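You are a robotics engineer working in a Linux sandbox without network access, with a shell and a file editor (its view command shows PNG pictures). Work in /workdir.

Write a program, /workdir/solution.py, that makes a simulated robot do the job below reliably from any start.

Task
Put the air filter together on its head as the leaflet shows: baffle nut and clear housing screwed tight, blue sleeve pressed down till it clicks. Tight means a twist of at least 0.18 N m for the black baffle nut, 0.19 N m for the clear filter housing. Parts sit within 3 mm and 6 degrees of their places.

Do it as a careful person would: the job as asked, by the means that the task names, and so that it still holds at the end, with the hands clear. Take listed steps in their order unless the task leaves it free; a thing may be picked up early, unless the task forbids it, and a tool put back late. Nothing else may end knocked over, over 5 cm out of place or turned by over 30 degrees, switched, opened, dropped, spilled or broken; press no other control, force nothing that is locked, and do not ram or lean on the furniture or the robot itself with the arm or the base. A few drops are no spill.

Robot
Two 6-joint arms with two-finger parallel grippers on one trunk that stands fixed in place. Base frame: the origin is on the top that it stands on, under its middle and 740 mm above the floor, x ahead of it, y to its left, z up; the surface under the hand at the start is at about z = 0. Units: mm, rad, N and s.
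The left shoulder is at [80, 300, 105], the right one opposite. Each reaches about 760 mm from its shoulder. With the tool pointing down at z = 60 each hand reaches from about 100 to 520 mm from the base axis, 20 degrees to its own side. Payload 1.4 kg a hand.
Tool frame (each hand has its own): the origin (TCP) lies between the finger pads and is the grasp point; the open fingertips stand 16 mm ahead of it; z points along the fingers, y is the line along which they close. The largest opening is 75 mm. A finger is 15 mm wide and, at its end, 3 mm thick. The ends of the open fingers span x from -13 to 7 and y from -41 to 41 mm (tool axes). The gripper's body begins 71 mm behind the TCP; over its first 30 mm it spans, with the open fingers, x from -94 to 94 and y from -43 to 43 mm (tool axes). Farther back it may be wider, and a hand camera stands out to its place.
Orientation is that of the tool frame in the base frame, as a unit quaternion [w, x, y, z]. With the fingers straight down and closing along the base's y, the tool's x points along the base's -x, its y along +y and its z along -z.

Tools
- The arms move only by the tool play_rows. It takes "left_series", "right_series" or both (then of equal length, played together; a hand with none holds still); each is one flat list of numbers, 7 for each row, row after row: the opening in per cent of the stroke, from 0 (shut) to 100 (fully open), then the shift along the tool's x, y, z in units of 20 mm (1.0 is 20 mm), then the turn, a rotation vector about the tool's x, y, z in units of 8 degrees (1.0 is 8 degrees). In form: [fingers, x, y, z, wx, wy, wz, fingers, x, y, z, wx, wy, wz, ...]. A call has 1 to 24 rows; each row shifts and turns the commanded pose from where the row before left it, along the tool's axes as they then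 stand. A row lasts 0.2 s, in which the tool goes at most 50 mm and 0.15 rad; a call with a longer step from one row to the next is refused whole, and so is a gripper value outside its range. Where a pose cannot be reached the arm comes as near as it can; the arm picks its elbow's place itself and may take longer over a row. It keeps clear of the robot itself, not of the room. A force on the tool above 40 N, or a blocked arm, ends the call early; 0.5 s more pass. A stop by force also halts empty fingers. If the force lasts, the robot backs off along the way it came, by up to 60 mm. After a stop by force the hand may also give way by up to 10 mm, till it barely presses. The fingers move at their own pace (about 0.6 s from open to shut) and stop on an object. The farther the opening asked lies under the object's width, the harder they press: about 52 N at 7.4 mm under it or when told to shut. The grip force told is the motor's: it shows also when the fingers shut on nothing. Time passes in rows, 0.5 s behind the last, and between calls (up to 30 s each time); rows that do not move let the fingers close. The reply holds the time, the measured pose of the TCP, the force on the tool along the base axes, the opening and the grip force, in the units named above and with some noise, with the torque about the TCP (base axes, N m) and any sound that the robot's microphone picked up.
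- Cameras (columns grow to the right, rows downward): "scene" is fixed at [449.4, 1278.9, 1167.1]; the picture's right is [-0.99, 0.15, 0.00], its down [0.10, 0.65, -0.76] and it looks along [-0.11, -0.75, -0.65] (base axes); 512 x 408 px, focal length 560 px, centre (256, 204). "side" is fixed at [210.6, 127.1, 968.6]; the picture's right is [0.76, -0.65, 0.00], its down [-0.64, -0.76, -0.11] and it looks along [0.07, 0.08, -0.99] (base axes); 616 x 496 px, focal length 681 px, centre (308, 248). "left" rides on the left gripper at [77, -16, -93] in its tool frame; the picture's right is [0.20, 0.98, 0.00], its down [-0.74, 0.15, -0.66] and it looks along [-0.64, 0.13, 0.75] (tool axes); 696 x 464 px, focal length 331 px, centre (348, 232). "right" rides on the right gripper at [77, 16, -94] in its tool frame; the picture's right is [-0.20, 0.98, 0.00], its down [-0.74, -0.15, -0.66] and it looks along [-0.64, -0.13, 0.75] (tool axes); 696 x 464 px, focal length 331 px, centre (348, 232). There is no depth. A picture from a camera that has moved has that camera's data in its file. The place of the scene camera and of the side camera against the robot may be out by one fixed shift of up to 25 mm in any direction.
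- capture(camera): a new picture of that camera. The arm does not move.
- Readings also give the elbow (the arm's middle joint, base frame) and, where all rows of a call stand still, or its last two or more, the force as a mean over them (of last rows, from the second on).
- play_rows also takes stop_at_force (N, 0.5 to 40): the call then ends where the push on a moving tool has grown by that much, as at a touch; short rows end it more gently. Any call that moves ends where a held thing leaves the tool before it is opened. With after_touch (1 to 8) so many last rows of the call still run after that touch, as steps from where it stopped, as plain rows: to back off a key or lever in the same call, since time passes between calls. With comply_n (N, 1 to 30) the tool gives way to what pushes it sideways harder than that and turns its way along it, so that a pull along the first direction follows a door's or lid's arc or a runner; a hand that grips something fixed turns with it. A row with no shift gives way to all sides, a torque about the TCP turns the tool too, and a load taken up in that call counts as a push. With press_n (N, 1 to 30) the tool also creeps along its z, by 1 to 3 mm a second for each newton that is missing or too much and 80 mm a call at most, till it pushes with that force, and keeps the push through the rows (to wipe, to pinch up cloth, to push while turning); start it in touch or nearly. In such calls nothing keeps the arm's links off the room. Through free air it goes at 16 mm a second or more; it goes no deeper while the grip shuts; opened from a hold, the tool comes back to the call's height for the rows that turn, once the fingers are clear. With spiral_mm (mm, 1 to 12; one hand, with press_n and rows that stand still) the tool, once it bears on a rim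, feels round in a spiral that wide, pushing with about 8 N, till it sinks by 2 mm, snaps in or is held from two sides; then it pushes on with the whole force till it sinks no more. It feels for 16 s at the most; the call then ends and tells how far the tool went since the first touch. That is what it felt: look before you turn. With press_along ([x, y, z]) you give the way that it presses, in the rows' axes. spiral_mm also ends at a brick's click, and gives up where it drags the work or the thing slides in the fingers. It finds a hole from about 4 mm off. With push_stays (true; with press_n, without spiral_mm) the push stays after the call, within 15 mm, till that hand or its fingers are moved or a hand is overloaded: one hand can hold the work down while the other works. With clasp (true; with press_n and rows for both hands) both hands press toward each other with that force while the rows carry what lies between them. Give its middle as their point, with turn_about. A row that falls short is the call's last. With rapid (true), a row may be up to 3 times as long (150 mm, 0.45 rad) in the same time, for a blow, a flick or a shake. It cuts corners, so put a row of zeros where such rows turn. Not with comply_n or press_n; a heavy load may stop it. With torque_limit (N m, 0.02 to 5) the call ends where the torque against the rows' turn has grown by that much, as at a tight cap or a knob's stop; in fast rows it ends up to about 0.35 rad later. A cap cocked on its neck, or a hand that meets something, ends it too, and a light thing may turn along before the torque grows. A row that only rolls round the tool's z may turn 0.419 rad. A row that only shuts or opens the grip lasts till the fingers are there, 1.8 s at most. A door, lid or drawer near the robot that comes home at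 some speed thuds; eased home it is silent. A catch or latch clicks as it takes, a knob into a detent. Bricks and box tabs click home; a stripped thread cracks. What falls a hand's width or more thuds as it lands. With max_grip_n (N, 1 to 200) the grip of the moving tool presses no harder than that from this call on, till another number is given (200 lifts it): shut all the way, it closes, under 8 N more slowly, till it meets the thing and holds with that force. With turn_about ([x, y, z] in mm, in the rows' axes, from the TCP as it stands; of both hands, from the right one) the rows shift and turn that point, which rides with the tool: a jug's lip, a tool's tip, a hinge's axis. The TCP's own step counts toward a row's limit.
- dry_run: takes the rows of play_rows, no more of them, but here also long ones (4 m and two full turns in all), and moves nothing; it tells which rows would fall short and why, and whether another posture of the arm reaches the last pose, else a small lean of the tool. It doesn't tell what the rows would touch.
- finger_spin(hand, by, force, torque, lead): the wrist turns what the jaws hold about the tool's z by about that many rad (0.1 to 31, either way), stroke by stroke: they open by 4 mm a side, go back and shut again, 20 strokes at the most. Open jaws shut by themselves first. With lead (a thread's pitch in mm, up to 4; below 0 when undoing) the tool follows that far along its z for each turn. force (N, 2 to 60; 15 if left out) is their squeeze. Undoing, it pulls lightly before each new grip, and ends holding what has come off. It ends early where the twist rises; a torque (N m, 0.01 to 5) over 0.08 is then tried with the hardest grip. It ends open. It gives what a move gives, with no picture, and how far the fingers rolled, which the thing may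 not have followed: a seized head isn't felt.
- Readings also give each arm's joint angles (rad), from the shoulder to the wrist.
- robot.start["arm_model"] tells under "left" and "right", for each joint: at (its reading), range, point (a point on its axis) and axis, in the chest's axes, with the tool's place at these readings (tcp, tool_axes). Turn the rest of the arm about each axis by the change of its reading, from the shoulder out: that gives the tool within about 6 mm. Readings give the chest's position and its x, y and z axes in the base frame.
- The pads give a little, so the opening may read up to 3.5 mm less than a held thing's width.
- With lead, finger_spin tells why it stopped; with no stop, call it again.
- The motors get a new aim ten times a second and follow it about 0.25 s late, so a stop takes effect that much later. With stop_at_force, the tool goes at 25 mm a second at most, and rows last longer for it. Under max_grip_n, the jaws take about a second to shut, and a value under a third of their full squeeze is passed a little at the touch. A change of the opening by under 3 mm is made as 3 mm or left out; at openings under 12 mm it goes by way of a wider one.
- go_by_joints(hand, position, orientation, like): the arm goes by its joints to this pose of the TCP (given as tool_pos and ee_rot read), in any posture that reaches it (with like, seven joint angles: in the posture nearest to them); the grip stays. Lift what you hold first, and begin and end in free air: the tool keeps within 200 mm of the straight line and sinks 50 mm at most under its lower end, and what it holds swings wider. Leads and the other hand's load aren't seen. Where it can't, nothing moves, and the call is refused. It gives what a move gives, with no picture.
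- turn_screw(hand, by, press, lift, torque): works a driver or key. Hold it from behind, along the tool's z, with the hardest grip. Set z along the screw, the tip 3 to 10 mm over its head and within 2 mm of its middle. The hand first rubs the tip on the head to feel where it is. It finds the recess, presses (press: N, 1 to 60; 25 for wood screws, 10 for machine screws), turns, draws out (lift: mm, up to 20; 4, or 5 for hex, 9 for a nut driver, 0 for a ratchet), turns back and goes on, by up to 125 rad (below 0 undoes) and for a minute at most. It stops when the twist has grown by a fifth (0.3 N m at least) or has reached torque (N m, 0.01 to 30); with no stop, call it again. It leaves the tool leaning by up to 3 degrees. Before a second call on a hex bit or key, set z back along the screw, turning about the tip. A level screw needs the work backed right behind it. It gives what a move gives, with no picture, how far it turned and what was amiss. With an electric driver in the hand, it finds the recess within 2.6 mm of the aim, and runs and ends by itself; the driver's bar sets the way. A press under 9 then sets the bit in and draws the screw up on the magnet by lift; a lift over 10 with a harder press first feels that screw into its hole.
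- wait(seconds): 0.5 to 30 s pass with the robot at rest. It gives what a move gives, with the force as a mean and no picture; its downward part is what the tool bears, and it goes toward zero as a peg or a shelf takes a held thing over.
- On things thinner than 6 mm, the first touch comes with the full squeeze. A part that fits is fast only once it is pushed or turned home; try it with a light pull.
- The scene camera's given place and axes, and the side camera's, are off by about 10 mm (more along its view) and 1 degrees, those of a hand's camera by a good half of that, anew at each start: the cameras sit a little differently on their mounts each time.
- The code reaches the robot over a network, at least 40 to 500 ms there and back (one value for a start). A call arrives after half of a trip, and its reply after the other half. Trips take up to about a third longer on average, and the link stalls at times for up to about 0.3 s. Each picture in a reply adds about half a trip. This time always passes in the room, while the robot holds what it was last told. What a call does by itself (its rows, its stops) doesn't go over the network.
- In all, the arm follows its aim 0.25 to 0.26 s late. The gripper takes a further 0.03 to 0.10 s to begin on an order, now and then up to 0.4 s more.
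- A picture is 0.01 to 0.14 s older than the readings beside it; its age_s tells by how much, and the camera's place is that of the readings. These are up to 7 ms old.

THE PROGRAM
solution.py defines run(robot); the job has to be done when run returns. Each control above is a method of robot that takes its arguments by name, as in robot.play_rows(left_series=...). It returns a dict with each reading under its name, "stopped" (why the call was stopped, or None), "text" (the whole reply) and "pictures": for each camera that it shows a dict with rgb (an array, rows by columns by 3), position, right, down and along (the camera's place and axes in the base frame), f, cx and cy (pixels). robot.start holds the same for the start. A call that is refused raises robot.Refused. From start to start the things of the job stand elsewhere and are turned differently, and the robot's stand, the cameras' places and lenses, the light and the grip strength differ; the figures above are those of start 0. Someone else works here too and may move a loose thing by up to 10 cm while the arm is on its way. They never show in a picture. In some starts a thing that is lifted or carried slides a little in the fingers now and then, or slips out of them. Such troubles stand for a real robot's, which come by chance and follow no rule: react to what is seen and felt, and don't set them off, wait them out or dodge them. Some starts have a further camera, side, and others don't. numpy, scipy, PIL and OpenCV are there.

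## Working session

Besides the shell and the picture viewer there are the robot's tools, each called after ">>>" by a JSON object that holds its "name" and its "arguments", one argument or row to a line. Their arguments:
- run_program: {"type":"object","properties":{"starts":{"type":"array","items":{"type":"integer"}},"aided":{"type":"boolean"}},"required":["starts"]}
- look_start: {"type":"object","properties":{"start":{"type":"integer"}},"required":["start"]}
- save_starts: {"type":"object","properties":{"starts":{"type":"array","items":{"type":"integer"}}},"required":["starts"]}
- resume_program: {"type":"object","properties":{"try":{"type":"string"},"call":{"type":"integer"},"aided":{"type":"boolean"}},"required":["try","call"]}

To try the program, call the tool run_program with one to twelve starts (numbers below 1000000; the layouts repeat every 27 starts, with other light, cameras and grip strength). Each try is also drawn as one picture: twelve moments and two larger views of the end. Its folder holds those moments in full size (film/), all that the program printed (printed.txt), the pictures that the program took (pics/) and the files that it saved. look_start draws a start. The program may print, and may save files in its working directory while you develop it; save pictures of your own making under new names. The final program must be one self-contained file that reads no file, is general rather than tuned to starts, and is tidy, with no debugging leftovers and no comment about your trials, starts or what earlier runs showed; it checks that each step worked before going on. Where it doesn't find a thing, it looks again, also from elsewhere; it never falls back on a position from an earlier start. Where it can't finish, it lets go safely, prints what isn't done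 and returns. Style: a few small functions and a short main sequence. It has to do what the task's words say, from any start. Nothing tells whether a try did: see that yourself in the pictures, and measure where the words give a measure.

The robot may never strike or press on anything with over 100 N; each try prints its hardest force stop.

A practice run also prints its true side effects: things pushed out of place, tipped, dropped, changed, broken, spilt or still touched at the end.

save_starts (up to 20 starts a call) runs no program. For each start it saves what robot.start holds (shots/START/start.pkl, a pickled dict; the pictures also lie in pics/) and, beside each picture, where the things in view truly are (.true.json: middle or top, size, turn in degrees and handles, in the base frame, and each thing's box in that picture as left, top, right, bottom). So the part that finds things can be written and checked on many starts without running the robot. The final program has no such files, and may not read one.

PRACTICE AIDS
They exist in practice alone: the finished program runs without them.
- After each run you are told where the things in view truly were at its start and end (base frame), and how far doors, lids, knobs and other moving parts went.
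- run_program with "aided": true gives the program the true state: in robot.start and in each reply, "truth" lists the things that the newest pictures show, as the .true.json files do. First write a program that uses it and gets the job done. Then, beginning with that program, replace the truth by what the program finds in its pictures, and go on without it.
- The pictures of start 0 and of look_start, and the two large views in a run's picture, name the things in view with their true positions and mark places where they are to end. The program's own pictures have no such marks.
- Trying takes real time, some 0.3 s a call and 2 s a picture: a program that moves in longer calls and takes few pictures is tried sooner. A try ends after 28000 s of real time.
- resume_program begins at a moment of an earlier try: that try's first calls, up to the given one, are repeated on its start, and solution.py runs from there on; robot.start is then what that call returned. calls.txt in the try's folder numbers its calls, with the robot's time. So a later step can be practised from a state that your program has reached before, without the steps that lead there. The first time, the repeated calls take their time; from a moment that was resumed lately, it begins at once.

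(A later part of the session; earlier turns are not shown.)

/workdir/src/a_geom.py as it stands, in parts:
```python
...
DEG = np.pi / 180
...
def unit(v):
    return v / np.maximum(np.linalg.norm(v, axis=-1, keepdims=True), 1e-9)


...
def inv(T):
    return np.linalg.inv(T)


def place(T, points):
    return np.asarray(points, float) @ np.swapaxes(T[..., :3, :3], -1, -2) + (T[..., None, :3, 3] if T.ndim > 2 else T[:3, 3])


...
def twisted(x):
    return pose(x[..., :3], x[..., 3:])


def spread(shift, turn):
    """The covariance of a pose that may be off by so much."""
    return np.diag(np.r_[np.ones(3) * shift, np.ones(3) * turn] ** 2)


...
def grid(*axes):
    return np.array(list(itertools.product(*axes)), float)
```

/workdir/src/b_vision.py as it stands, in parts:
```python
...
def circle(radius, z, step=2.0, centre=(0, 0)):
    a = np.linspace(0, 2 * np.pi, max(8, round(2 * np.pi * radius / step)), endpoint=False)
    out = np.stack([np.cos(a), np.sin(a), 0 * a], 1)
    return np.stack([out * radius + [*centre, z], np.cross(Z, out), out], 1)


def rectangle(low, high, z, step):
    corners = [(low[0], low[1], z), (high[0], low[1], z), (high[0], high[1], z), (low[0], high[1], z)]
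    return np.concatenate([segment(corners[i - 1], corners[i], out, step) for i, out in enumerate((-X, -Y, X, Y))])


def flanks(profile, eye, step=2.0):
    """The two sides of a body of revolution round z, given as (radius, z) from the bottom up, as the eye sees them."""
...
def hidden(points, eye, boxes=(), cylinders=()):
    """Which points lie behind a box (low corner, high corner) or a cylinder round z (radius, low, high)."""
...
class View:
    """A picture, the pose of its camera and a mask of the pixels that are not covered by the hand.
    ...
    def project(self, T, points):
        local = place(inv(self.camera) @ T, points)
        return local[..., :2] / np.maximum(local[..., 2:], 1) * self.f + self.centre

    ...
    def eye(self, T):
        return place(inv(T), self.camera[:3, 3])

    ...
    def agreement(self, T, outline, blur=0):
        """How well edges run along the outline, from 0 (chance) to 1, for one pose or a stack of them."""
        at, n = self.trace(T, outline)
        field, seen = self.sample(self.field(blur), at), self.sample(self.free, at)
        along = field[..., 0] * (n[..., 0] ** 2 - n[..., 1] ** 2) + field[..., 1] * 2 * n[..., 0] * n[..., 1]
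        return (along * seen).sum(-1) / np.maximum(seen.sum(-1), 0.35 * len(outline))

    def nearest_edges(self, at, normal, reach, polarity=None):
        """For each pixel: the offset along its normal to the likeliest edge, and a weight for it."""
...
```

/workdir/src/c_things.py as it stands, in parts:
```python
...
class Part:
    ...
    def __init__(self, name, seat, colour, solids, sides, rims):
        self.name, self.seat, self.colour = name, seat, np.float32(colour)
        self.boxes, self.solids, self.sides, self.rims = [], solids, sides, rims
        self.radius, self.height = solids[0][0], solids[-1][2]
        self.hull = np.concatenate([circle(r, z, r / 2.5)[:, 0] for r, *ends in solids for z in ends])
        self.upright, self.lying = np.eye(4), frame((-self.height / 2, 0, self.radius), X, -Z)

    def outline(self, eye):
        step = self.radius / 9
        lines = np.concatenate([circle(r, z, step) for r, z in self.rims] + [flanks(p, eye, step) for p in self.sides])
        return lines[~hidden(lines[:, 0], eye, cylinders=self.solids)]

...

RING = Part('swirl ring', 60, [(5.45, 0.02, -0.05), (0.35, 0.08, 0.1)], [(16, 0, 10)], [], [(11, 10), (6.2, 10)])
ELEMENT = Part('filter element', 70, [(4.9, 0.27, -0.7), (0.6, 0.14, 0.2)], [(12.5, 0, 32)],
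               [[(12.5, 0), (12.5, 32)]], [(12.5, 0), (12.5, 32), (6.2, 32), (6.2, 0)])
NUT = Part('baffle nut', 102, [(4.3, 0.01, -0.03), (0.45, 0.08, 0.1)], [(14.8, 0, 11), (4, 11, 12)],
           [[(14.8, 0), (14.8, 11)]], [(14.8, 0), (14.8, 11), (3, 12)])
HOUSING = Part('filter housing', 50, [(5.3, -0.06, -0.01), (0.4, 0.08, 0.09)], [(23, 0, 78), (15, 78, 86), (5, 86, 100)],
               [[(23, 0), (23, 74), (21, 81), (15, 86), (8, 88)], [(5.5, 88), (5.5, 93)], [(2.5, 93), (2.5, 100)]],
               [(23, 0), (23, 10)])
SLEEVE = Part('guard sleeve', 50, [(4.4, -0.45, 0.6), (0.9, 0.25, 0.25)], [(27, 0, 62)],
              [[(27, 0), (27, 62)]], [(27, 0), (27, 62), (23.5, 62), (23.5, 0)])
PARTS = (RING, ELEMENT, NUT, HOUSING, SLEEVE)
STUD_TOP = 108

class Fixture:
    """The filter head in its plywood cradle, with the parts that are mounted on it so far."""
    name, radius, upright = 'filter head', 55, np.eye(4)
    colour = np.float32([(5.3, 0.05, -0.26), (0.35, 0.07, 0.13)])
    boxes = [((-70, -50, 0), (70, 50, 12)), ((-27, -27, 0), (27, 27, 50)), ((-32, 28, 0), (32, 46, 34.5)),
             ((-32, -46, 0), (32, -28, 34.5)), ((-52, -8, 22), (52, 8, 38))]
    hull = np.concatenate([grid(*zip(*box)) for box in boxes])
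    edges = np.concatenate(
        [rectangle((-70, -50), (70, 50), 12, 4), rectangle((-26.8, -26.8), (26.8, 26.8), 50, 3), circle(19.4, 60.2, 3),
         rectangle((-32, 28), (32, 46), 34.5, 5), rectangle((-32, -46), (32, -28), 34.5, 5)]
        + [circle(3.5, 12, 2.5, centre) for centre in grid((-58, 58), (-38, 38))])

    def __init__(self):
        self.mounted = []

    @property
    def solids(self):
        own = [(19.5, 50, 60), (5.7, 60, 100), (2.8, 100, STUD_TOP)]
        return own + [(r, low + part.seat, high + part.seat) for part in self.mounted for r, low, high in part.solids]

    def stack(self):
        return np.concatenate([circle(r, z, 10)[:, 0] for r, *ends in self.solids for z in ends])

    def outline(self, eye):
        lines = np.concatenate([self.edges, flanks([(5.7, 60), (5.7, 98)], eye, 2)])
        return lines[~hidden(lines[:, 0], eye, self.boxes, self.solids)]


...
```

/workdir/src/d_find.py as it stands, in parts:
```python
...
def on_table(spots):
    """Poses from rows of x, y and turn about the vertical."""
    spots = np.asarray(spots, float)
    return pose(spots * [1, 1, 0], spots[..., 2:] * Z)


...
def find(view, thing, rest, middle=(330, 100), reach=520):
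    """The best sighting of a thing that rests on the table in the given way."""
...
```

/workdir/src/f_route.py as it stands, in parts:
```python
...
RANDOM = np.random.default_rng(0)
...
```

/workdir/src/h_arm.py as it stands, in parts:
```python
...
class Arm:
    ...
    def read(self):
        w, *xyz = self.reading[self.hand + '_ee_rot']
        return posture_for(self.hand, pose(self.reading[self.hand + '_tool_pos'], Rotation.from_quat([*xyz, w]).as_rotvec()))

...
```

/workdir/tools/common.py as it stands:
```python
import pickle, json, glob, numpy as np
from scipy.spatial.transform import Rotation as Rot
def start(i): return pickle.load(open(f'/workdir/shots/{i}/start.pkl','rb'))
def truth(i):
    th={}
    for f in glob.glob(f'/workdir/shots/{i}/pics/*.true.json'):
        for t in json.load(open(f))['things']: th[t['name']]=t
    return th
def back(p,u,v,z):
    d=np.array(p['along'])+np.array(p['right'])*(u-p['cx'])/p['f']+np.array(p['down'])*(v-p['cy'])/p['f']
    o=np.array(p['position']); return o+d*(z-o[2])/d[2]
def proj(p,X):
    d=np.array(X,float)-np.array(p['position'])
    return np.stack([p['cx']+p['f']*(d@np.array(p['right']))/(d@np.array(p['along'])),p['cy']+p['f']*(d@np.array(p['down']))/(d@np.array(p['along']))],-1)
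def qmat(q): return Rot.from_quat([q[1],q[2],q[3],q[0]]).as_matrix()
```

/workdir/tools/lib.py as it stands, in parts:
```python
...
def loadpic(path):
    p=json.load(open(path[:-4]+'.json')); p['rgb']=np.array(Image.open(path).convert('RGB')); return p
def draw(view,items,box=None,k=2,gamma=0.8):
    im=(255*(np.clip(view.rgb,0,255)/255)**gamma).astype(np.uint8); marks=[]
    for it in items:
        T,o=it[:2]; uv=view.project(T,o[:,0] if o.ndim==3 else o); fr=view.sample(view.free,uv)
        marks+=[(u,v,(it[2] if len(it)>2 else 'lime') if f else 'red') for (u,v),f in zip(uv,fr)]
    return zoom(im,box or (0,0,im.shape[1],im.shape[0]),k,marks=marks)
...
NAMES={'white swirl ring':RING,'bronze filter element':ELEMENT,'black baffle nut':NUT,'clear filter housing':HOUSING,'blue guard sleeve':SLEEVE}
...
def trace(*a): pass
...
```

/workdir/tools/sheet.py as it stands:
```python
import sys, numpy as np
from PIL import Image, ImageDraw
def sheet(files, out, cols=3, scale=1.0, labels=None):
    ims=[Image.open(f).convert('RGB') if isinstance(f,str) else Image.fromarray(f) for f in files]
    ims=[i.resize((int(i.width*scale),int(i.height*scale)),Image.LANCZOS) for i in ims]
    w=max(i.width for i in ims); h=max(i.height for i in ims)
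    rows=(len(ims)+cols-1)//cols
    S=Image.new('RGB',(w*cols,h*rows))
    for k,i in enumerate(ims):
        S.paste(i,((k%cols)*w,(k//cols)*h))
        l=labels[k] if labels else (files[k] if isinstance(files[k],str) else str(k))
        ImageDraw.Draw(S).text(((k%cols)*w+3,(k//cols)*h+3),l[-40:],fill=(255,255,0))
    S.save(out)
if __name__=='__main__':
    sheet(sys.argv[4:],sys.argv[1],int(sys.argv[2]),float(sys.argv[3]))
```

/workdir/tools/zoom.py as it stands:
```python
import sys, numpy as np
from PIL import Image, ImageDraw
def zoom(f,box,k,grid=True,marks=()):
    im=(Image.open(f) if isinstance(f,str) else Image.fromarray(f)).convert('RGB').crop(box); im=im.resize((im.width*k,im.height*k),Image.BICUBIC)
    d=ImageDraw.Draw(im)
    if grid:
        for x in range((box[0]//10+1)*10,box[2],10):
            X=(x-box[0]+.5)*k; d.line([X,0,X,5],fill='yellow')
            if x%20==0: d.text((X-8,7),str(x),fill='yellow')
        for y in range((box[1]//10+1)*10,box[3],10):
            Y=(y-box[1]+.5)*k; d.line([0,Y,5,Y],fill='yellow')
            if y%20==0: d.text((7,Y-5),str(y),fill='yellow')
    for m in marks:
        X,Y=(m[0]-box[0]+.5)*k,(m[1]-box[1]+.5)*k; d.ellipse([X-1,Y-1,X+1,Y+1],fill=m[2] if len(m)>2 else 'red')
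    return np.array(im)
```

```bash
cd /workdir && cat > /tmp/m1.py <<'E'
exec(open('tools/lib.py').read())
F=Fixture()
ims=[]
def locate(f):
    p=loadpic(f); v=View(p)
    T0=on_table([352,160,45*DEG]); best=None
    for it in range(3):
        tries=(T0 if best is None else best.pose)@twisted(RANDOM.normal(0,1,(4000,6))*np.array([8,8,8,2.5*DEG,2.5*DEG,2*DEG])/(1+it))
        ag=v.agreement(tries,F.outline(v.eye(T0))[::2],2)
        for k in np.argsort(-ag)[:8]:
            fit=v.fit(tries[k],F.outline,tries[k],spread(30,10*DEG),(8,6,4,3,2,2,2))
            if best is None or fit.share>best.share: best=fit
    return v,best
out={}
for n in ('015','017','020','025','027','030','047','075'):
    v,fit=locate(f'runs/011_start9/pics/{n}_left.png'); T=fit.pose; out[n]=T
    print(n,fit.share,T[:3,3],v.eye(T))
    c=v.project(T,np.array([[0,0,40.]]))[0]; r=int(95*v.f/np.linalg.norm(v.eye(T)-[0,0,30]))
    box=(int(c[0]-r),int(c[1]-r),int(c[0]+r),int(c[1]+r)); k=max(2,round(340/r))
    items=[(T,rectangle((-70,-50),(70,50),0,8),'cyan'),(T,rectangle((-70,-50),(70,50),-6,8),'magenta'),(T,circle(5.7,100,2),'cyan'),(T,circle(2.8,108,2),'cyan'),(T,circle(5.7,60,2),'lime')]
    ims.append(draw(v,items,box,k))
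pickle.dump(out,open('/tmp/m1.pkl','wb'))
sheet(ims[:4],'view/a.png',2); sheet(ims[4:],'view/b.png',2)
E
python3 /tmp/m1.py
```

```text
015 0.8689090875046092 [342.23 135.59  -1.59] [159.71 145.24 488.41]
017 0.8473944691564307 [340.44 147.43  -7.42] [ 80.72  62.63 485.12]
020 0.47717490563025844 [342.61 158.2  -12.16] [-27.7   24.38 483.16]
025 0.7869898402726261 [344.93 170.41  -8.18] [-88.96 -22.49 286.64]
027 0.8413185471754808 [354.46 161.73  -4.1 ] [-77.88 120.76 258.41]
030 0.7892930403999661 [347.12 160.59 -13.12] [ 50.28 104.44 272.66]
047 0.626913844948948 [356.26 154.54  -7.89] [-38.3  210.1  190.93]
075 0.786879829738451 [360.14 166.18  -0.61] [-47.58  89.25 207.59]
```

View /workdir/view/b.png

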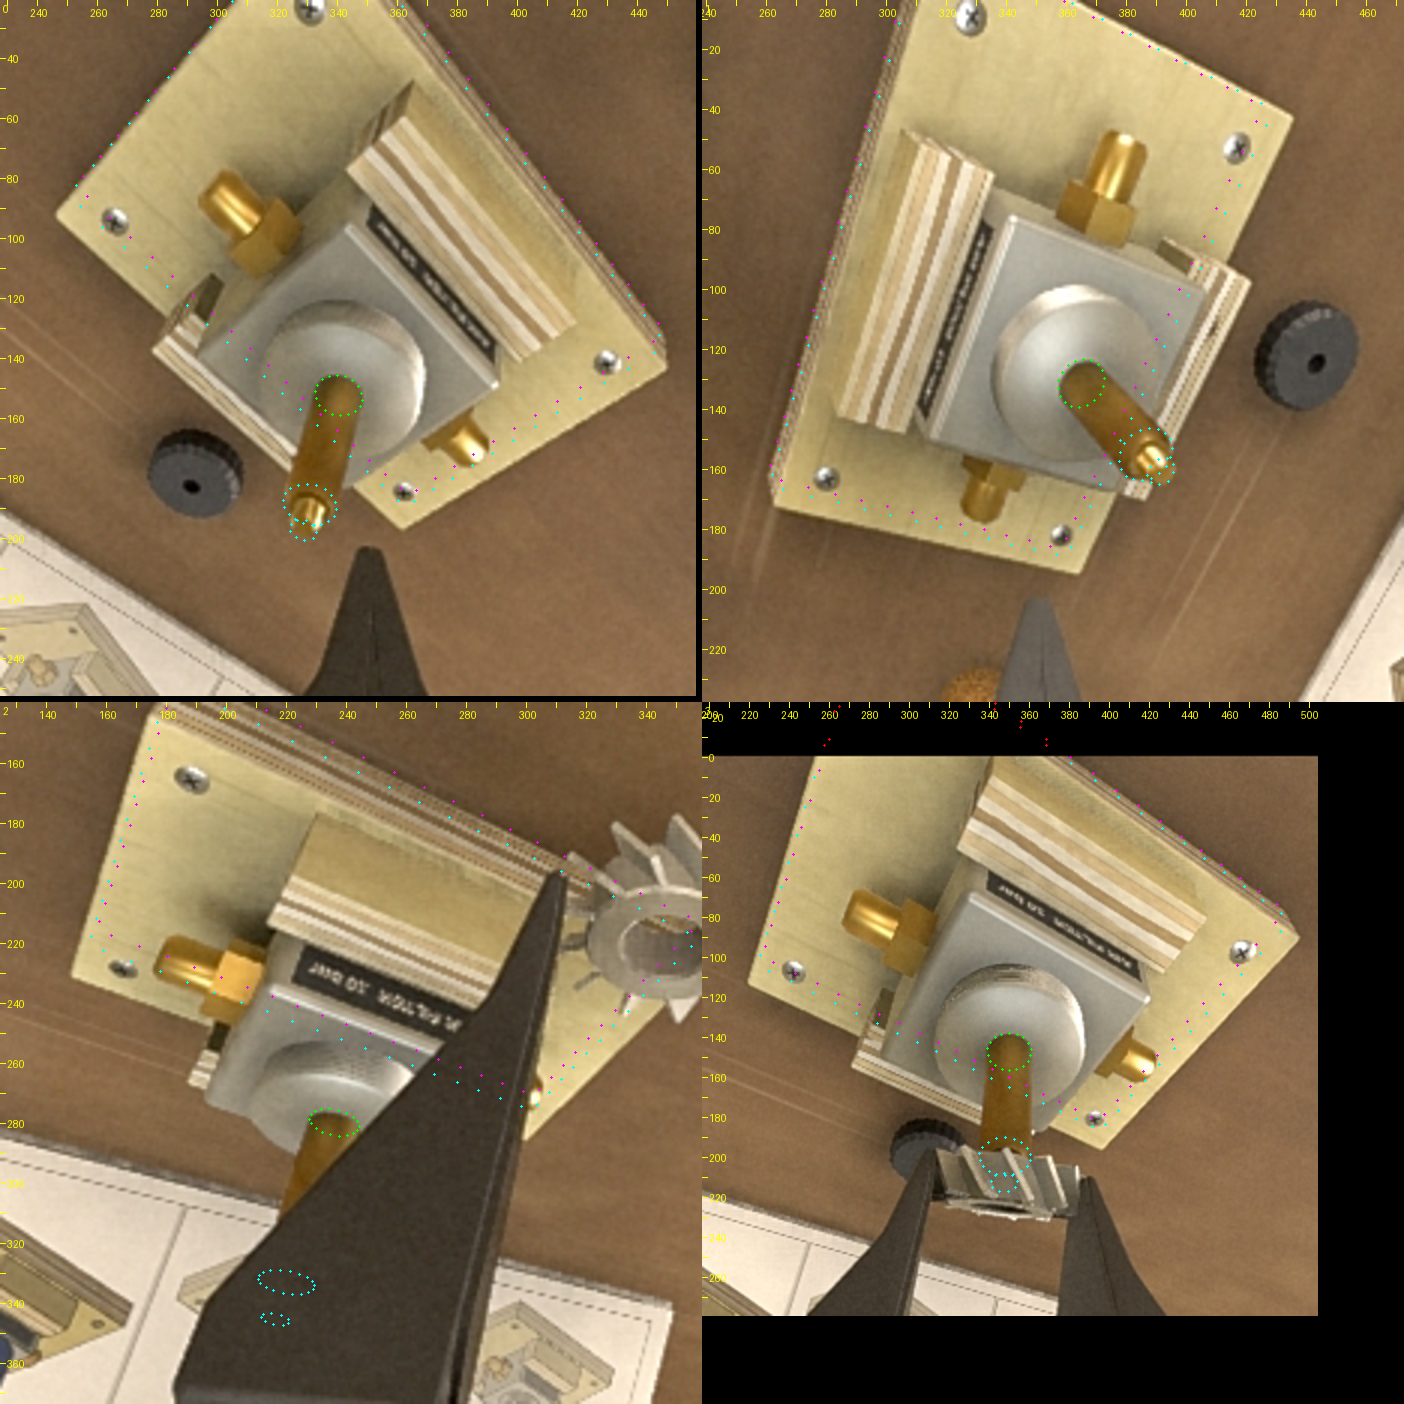

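```bash
cd /workdir && cat > /tmp/m2.py <<'E'
exec(open('tools/lib.py').read())
out=pickle.load(open('/tmp/m1.pkl','rb'))
v=View(loadpic('runs/011_start9/pics/047_left.png')); T=out['047']
a=draw(v,[(T,rectangle((-70,-50),(70,50),12,4),'lime'),(T,rectangle((-70,-50),(70,50),0,8),'cyan'),(T,rectangle((-70,-50),(70,50),-6,8),'magenta')],(140,110,280,210),6,0.6)
v=View(loadpic('runs/011_start9/pics/049_left.png'))
b=draw(v,[],(300,110,400,230),7,0.7)
v=View(loadpic('runs/011_start9/pics/082_left.png'))
c=draw(v,[],(290,70,380,170),8,0.7)
sheet([a,b,c],'view/a.png',2)
E
python3 /tmp/m2.py
```

```text
(no output)
```

View /workdir/view/a.png

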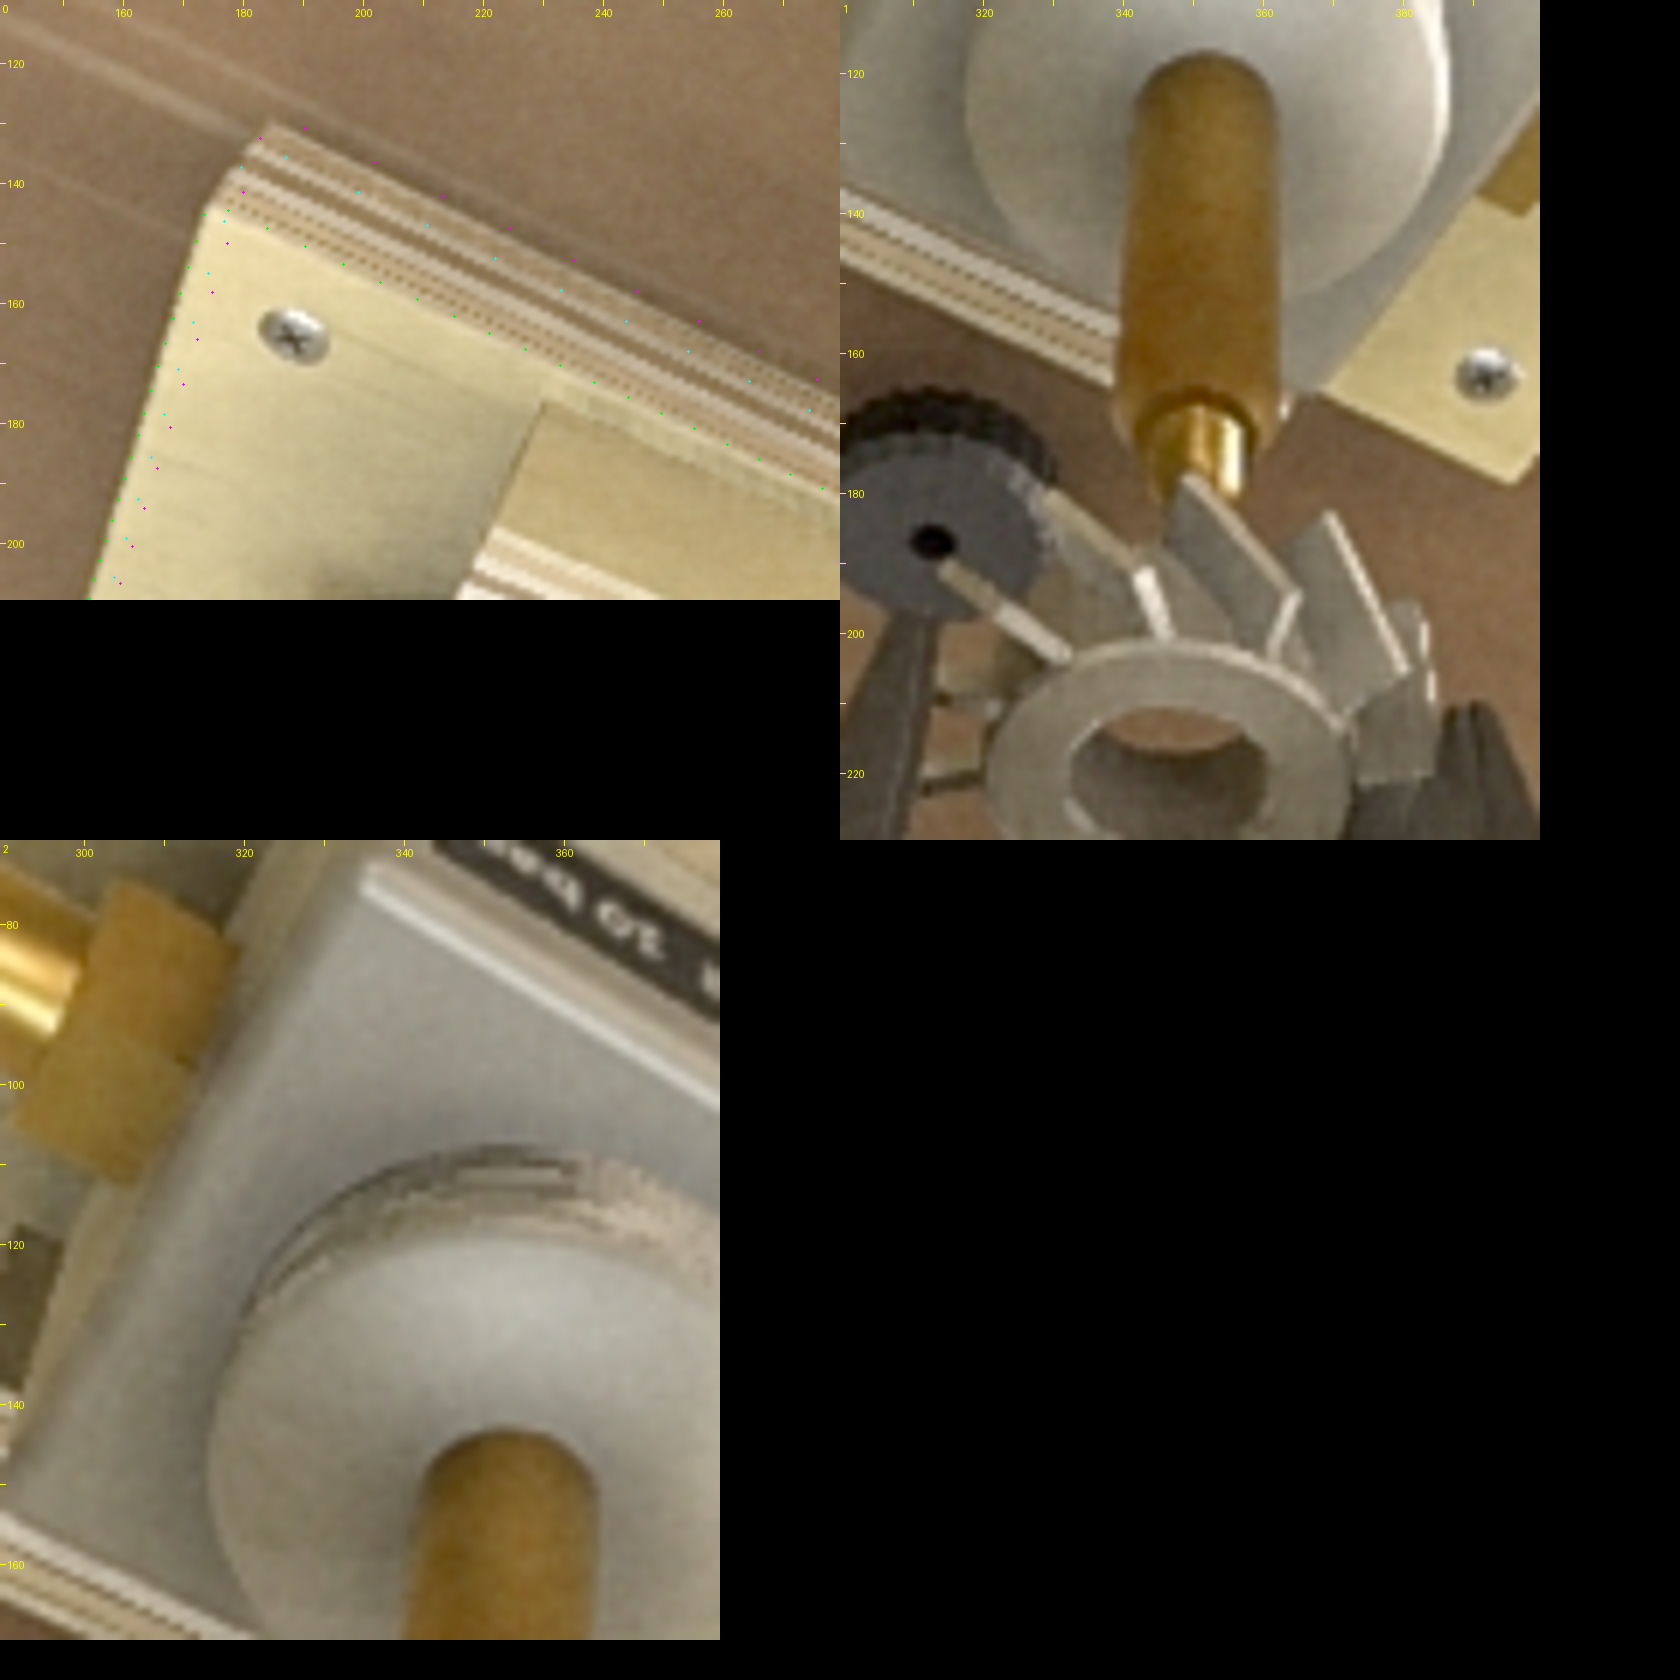

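```bash
cd /workdir && python3 - <<'E'
import re
s=open('src/c_things.py').read()
old=s[s.index("    boxes = [((-70"):s.index("    def __init__(self):\n        self.mounted")]
new='''    boxes = [((-70, -50, 0), (70, 50, 18)), ((-27, -27, 0), (27, 27, 56)), ((-32, 28, 0), (32, 46, 40.5)),
             ((-32, -46, 0), (32, -28, 40.5)), ((-52, -8, 28), (52, 8, 44))]
    hull = np.concatenate([grid(*zip(*box)) for box in boxes])
    edges = np.concatenate(
        [rectangle((-70, -50), (70, 50), 18, 4), rectangle((-26.8, -26.8), (26.8, 26.8), 56, 3), circle(19.4, 66.2, 3),
         rectangle((-32, 28), (32, 46), 40.5, 5), rectangle((-32, -46), (32, -28), 40.5, 5)]
        + [circle(3.5, 18, 2.5, centre) for centre in grid((-58, 58), (-38, 38))])

'''
s=s.replace(old,new)
s=s.replace("own = [(19.5, 50, 60), (5.7, 60, 100), (2.8, 100, STUD_TOP)]","own = [(19.5, 56, 66), (5.7, 66, 106), (2.8, 106, STUD_TOP)]")
s=s.replace("flanks([(5.7, 60), (5.7, 98)]","flanks([(5.7, 66), (5.7, 104)]").replace("STUD_TOP = 108","STUD_TOP = 116")
s=s.replace("'swirl ring', 60","'swirl ring', 66").replace("'filter element', 70","'filter element', 76").replace("'baffle nut', 102","'baffle nut', 108").replace("'filter housing', 50","'filter housing', 56").replace("'guard sleeve', 50","'guard sleeve', 56")
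open('src/c_things.py','w').write(s)
E
cat > /tmp/m3.py <<'E'
exec(open('tools/lib.py').read())
F=Fixture()
def locate(f):
    p=loadpic(f); v=View(p)
    T0=on_table([352,160,45*DEG]); best=None
    for it in range(3):
        tries=(T0 if best is None else best.pose)@twisted(RANDOM.normal(0,1,(4000,6))*np.array([8,8,8,2.5*DEG,2.5*DEG,2*DEG])/(1+it))
        ag=v.agreement(tries,F.outline(v.eye(T0))[::2],2)
        for k in np.argsort(-ag)[:8]:
            fit=v.fit(tries[k],F.outline,tries[k],spread(30,10*DEG),(8,6,4,3,2,2,2))
            if best is None or fit.share>best.share: best=fit
    return v,best
out={}
for n in ('025','027','030','049','054','085','106','108','112'):
    v,fit=locate(f'runs/011_start9/pics/{n}_left.png'); T=fit.pose; out[n]=T
    print(n,fit.share,T[:3,3],v.eye(T))
pickle.dump(out,open('/tmp/m1.pkl','wb'))
E
python3 /tmp/m3.py
cat > /tmp/m4.py <<'E'
exec(open('tools/lib.py').read())
out=pickle.load(open('/tmp/m1.pkl','rb')); ims=[]
for n in ('027','049','085','106','108','112'):
    v=View(loadpic(f'runs/011_start9/pics/{n}_left.png')); T=out[n]
    c=v.project(T,np.array([[0,0,92.]]))[0]; r=36
    box=(int(c[0]-r),int(c[1]-r),int(c[0]+r),int(c[1]+r))
    items=[(T,circle(5.7,106,2),'cyan'),(T,circle(3,116,1.5),'magenta'),(T,circle(3,106,1.5),'lime')]+([(T,circle(11,76,2),'red')] if n>'080' else [])
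    ims.append(draw(v,items,box,8))
sheet(ims,'view/a.png',3)
E
python3 /tmp/m4.py
```

```text
025 0.7861952060054247 [344.38 170.46 -14.15] [-88.96 -22.49 292.64]
027 0.8413460599459135 [353.93 161.82 -10.08] [-77.91 120.73 264.42]
030 0.7892916187736558 [346.66 160.84 -19.11] [ 50.29 104.39 278.69]
049 0.7398348016253973 [357.96 163.37  -6.62] [-48.53  90.04 235.6 ]
054 0.7543476759785354 [359.47 164.38  -6.87] [-48.89  88.96 223.75]
085 0.7866762006604994 [356.75 164.96  -6.22] [-41.42  92.99 257.13]
106 0.7086199951171875 [370.8  165.86  -8.93] [-144.37   98.15  185.31]
108 0.7377741033380681 [358.38 164.35  -8.39] [-53.09 100.57 225.69]
112 0.745437731452313 [359.33 163.49  -8.21] [-51.49 101.11 217.29]
```

View /workdir/view/a.png

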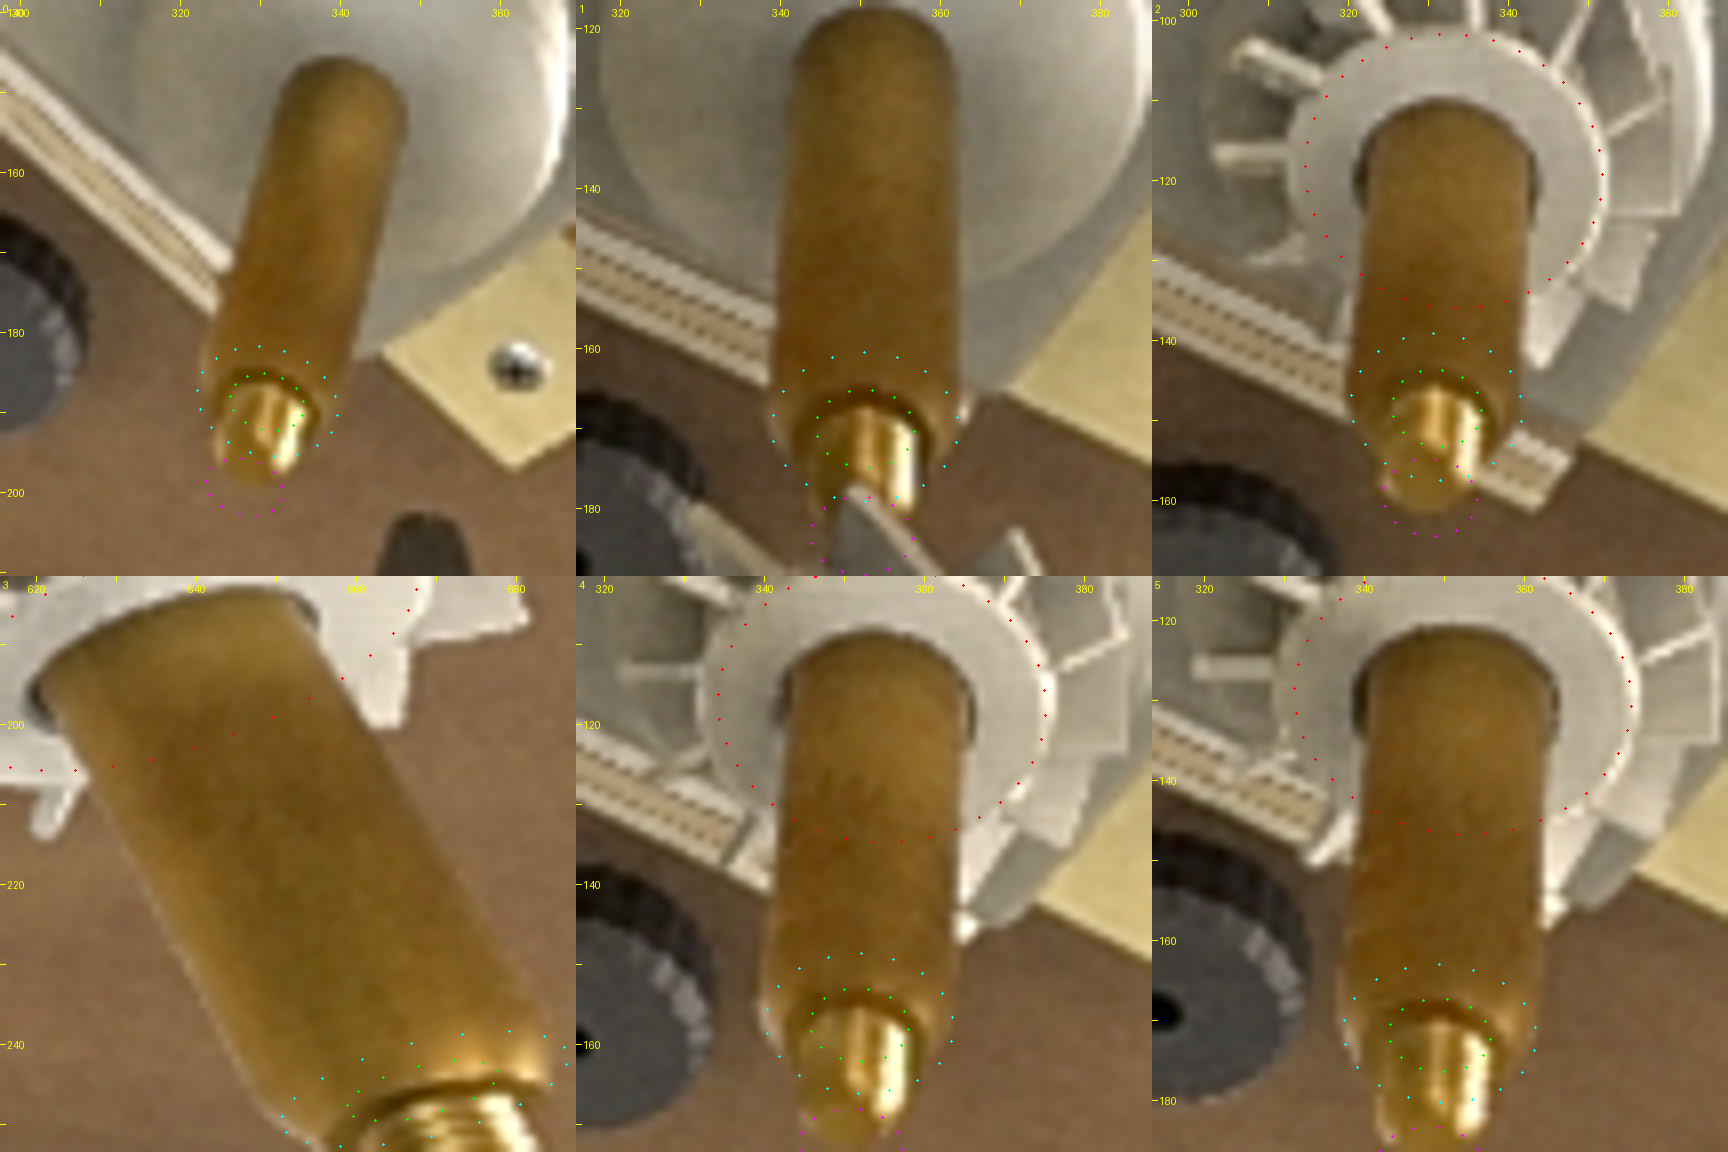

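```bash
cd /workdir && cat > /tmp/m5.py <<'E'
exec(open('tools/lib.py').read())
from scipy.optimize import least_squares
out=pickle.load(open('/tmp/m1.pkl','rb'))
def refine(v,T,make,p,reaches=(4,3,2,1.5,1.5),mask=None):
    p=np.array(p,float)
    for reach in reaches:
        o=make(p); keep=mask(p,o) if mask else np.ones(len(o),bool)
        at,n=v.trace(T,o[keep]); miss,w=v.nearest_edges(at,n,reach); tgt=at+miss[:,None]*n
        f=lambda q:((v.project(T,make(q)[keep][:,0])-tgt)*n).sum(1)*np.sqrt(w)
        r=least_squares(f,p,loss='cauchy',f_scale=0.4); p=r.x
    return p,(w*(np.abs(f(p))<0.6)).mean()
def circ(r,z,c,n=60):
    a=np.linspace(0,2*np.pi,n,endpoint=False); o=np.stack([np.cos(a),np.sin(a),0*a],1)
    return np.stack([o*r+[*c,z],np.cross(Z,o),o],1)
def fl(r,z0,z1,c,eye,n=14):
    e=eye-[*c,0]; L=[]
    for a in np.arctan2(e[1],e[0])+np.array([1,-1])*np.arccos(r/np.hypot(*e[:2])):
        o=np.array([np.cos(a),np.sin(a),0]); pts=r*o+[*c,0]+np.linspace(z0,z1,n)[:,None]*Z
        L.append(np.stack(np.broadcast_arrays(pts,Z,o),1))
    return np.concatenate(L)
if __name__=='__main__':
  for n in ('085','108','112','106'):
    v=View(loadpic(f'runs/011_start9/pics/{n}_left.png')); T=out[n]; eye=v.eye(T)
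    mk=lambda p:np.concatenate([circ(p[2],76,p[:2]),circ(p[3],76,p[:2])])
    print(n,'ring',refine(v,T,mk,[0,0,11.7,6.6],(2,1.5,1.5),lambda p,o:~hidden(o[:,0],eye,cylinders=[(6.1,66,108)])))
    print(n,'stud',refine(v,T,lambda p:fl(p[0],82,104,p[1]*unit(np.cross(Z,eye))[:2],eye),[5.7,0],(2,1.5,1.5)))
  tr=truth(9); Fw=on_table([359,157,45*DEG])
  for n in ('025','027','030','049','054','085'):
    v=View(loadpic(f'runs/011_start9/pics/{n}_left.png')); T=out[n]; eye=v.eye(T)
    for name,rin,h in (('bronze filter element',6.3,32),('blue guard sleeve',23.5,62),('black baffle nut',2.5,12)):
        part=NAMES[name]; c=place(inv(Fw),np.array(tr[name]['centre']))[:2]
        uv=v.project(T,np.array([[*c,h/2]]))[0]
        if not(30<uv[0]<666 and 25<uv[1]<300): continue
        s=find(v,part,np.eye(4),place(T,[*c,0]),60)
        if s.score<0.3: continue
        c0=(inv(T)@s.pose)[:3,3]; c0=(eye+(c0-eye)*eye[2]/(eye[2]-c0[2]))[:2]
        mk=lambda p:np.concatenate([circ(p[2],p[4],p[:2]),circ(p[3],p[4],p[:2]),circ(p[2],0,p[:2]),fl(p[2],2,p[4]-2,p[:2],eye)])
        p,q=refine(v,T,mk,[*c0,part.radius,rin,h],mask=lambda p,o:~hidden(o[:,0]-[*p[:2],0],eye-[*p[:2],0],cylinders=[(p[2],0,p[4])]))
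        print(n,name,p,'%.2f'%q,'true',c,'dist %.1f %.1f'%(np.hypot(*p[:2]),np.hypot(*c)))
E
python3 /tmp/m5.py
```

```text
085 ring (array([-0.1 , -0.8 , 12.21,  6.91]), np.float32(0.8475342))
085 stud (array([5.89, 0.26]), np.float32(0.9096727))
108 ring (array([-0.2 , -0.48, 12.25,  6.71]), np.float32(0.84403634))
108 stud (array([5.88, 0.33]), np.float32(0.86195976))
112 ring (array([-0.16, -0.62, 12.28,  6.84]), np.float32(0.86740345))
112 stud (array([5.88, 0.23]), np.float32(0.81425506))
106 ring (array([ 0.12, -0.58, 12.07,  6.55]), np.float32(0.780121))
106 stud (array([5.61, 0.05]), np.float32(0.69050056))
025 black baffle nut [ 16.34 -99.15  16.41   2.99   9.65] 0.73 true [ 15.56 -97.58] dist 100.5 98.8
027 black baffle nut [ 15.86 -99.92  15.88   2.69  10.64] 0.66 true [ 15.56 -97.58] dist 101.2 98.8
030 black baffle nut [  15.36 -100.05   16.46    2.86    9.82] 0.73 true [ 15.56 -97.58] dist 101.2 98.8
049 bronze filter element [-134.93  -43.03   13.      6.37   30.89] 0.86 true [-134.35  -41.01] dist 141.6 140.5
054 bronze filter element [-134.95  -43.13   13.03    6.32   30.8 ] 0.92 true [-134.35  -41.01] dist 141.7 140.5
085 bronze filter element [-133.18  -44.39   10.9     7.03   32.48] 0.42 true [-134.35  -41.01] dist 140.4 140.5
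```

```bash
cd /workdir && head -14 runs/011_start9/calls.txt | cut -c1-150; tail -3 runs/011_start9/calls.txt | cut -c1-150; grep -c "^t=" runs/011_start9/log.txt; sed -n 140,175p runs/011_start9/log.txt | sed 's/{"left joints.*//' | cut -c1-220
```

```text
1 1.8 s play_rows
2 2.6 s play_rows
3 2.8 s capture
4 4.0 s play_rows
5 4.0 s capture
6 5.2 s play_rows
7 5.3 s capture
8 7.7 s play_rows
9 13.1 s play_rows
10 13.9 s play_rows
11 14.0 s capture
12 15.5 s play_rows
13 15.6 s capture
14 17.1 s play_rows
106 139.6 s play_rows
107 141.0 s play_rows
108 141.1 s capture
75
travel left [ 0.79  0.19  1.66  1.02  1.56 -0.04] 4 short 0
t=97.5 l play_r5  [302.   57.7 109.5] z [ 0.18 -0.18 -0.97] F [2.7, -1.2, 2.5] M [0.04, 0.08, -0.03] op 43.4 0.1  
hover filter element 0.68
  measure filter element share 0.79 [-2.23  1.98 -0.83  0.1   0.08 -0.  ] chi 0
   fit# 30
   off by [-3.22 -0.69  0.  ]
t=99.3 l play_r4  [307.2  46.   54.8] z [ 0.18 -0.2  -0.96] F [-0.4, 0.9, 2.4] M [0.07, -0.01, 0.0] op 43.4 0.0  
t=100.1 l play_r1  [307.5  43.6  53.5] z [ 0.17 -0.19 -0.97] F [-3.2, 2.6, -0.4] M [0.0, -0.08, -0.02] op 43.4 0.0  
t=100.9 l play_r1  [306.   43.6  53.1] z [ 0.17 -0.19 -0.97] F [2.9, -1.4, 0.5] M [0.02, 0.0, -0.04] op 43.4 0.1  
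  measure filter element share 0.73 [-2.23  0.18 -1.78  0.17  0.31 -0.04] chi 2
   fit# 31
t=102.2 l play_r2  [307.1  40.2  36.9] z [ 0.18 -0.2  -0.96] F [0.6, 0.0, 2.0] M [0.06, 0.03, -0.09] op 43.4 0.0  
t=103.0 l play_r1  [309.4  39.9  33.5] z [ 0.17 -0.19 -0.97] F [-3.5, 3.2, 0.2] M [0.06, -0.01, 0.04] op 43.4 0.1  
t=103.8 l play_r1  [309.7  40.2  34. ] z [ 0.17 -0.19 -0.97] F [2.8, -1.9, 0.5] M [-0.02, 0.01, 0.01] op 43.4 0.0  
  measure filter element share 0.68 [ 0.14  1.34 -1.6   0.24  0.12  0.03] chi 3
   fit# 32
   at [313.12  36.78  16.  ]
t=104.9 l play_r1  [310.8  38.4  29.9] z [ 0.17 -0.19 -0.97] F [-1.6, 0.8, -0.4] M [0.02, 0.0, 0.02] op 43.4 0.0  
t=105.7 l play_r1  [312.5  38.7  27.5] z [ 0.18 -0.2  -0.96] F [-0.8, -0.4, 2.4] M [0.03, 0.07, 0.06] op 43.4 0.0  
t=106.5 l play_r1  [311.6  39.1  27.1] z [ 0.17 -0.19 -0.97] F [0.0, -1.2, 1.1] M [0.04, 0.04, 0.0] op 43.4 0.0  
t=108.6 l play_r1 {'max_grip_n': 40} [312.   39.2  26.8] z [ 0.17 -0.2  -0.97] F [0.3, 0.2, -0.1] M [-0.01, 0.0, -0.01] op 24.4 34.2  
t=109.5 l play_r1  [312.2  39.7  34.6] z [ 0.17 -0.19 -0.97] F [-0.4, -0.5, -2.4] M [0.0, -0.07, 0.05] op 24.4 34.7  
t=110.8 l play_r4  [296.8  55.5 107.6] z [ 0.18 -0.2  -0.96] F [0.1, -1.7, -1.0] M [-0.02, -0.04, 0.04] op 4.5 0.1 stopped in row 4 (left hand): the held thing left the tool; the commanded pose is now the measured one 
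   TEXT left joints allow a turn about the tool's z of: [2.094, -2.269] | stopped in row 4 (left hand): the held thing left the tool; the commanded pose is now the measured one
  measure filter element share 0.06 [ 0.04 -0.11  0.04  0.04  0.01 -0.  ] chi 0
   fit# 33
travel left [ 0.41  0.22  1.48  1.18  1.56 -0.05] 4 short 0
t=113.0 l play_r5  [378.3 159.3 148. ] z [ 0.24 -0.12 -0.96] F [3.6, -1.2, 2.1] M [0.0, 0.02, 0.05] op 0.0 26.9  
  measure filter element share 0.12 [ 0.15  0.49  0.47 -0.25  0.23  0.01] chi 1
   fit# 34
  measure filter head share 0.76 [-0.56  0.11  0.24  0.04  0.02 -0.24] chi 1
   fit# 35
align miss [ 0.66 -0.07  9.   -0.06 -0.28  0.61]
t=114.2 l play_r1  [377.4 160.6 138.6] z [ 0.23 -0.12 -0.97] F [4.4, -2.1, 2.1] M [0.03, 0.03, 0.03] op 0.0 27.0  
t=115.0 l play_r1  [378.4 159.6 138.8] z [ 0.23 -0.12 -0.97] F [-2.7, 1.6, -1.3] M [0.0, 0.02, 0.04] op 0.0 26.6  
  measure filter element share 0.18 [-0.11 -0.62 -0.5   0.14  0.03 -0.01] chi 1
```

```bash
cd /workdir && ls view | head -60; python3 - <<'E'
exec(open('tools/lib.py').read())
ims=[]
for n,b in (('049',(0,130,280,464)),('085',(0,130,330,464))):
    ims.append(zoom(f'runs/011_start9/pics/{n}_left.png',b,2,False)[::-1,::-1].copy())
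sheet(ims,'view/a.png',2)
E
```

```text
a.png
b.png
```

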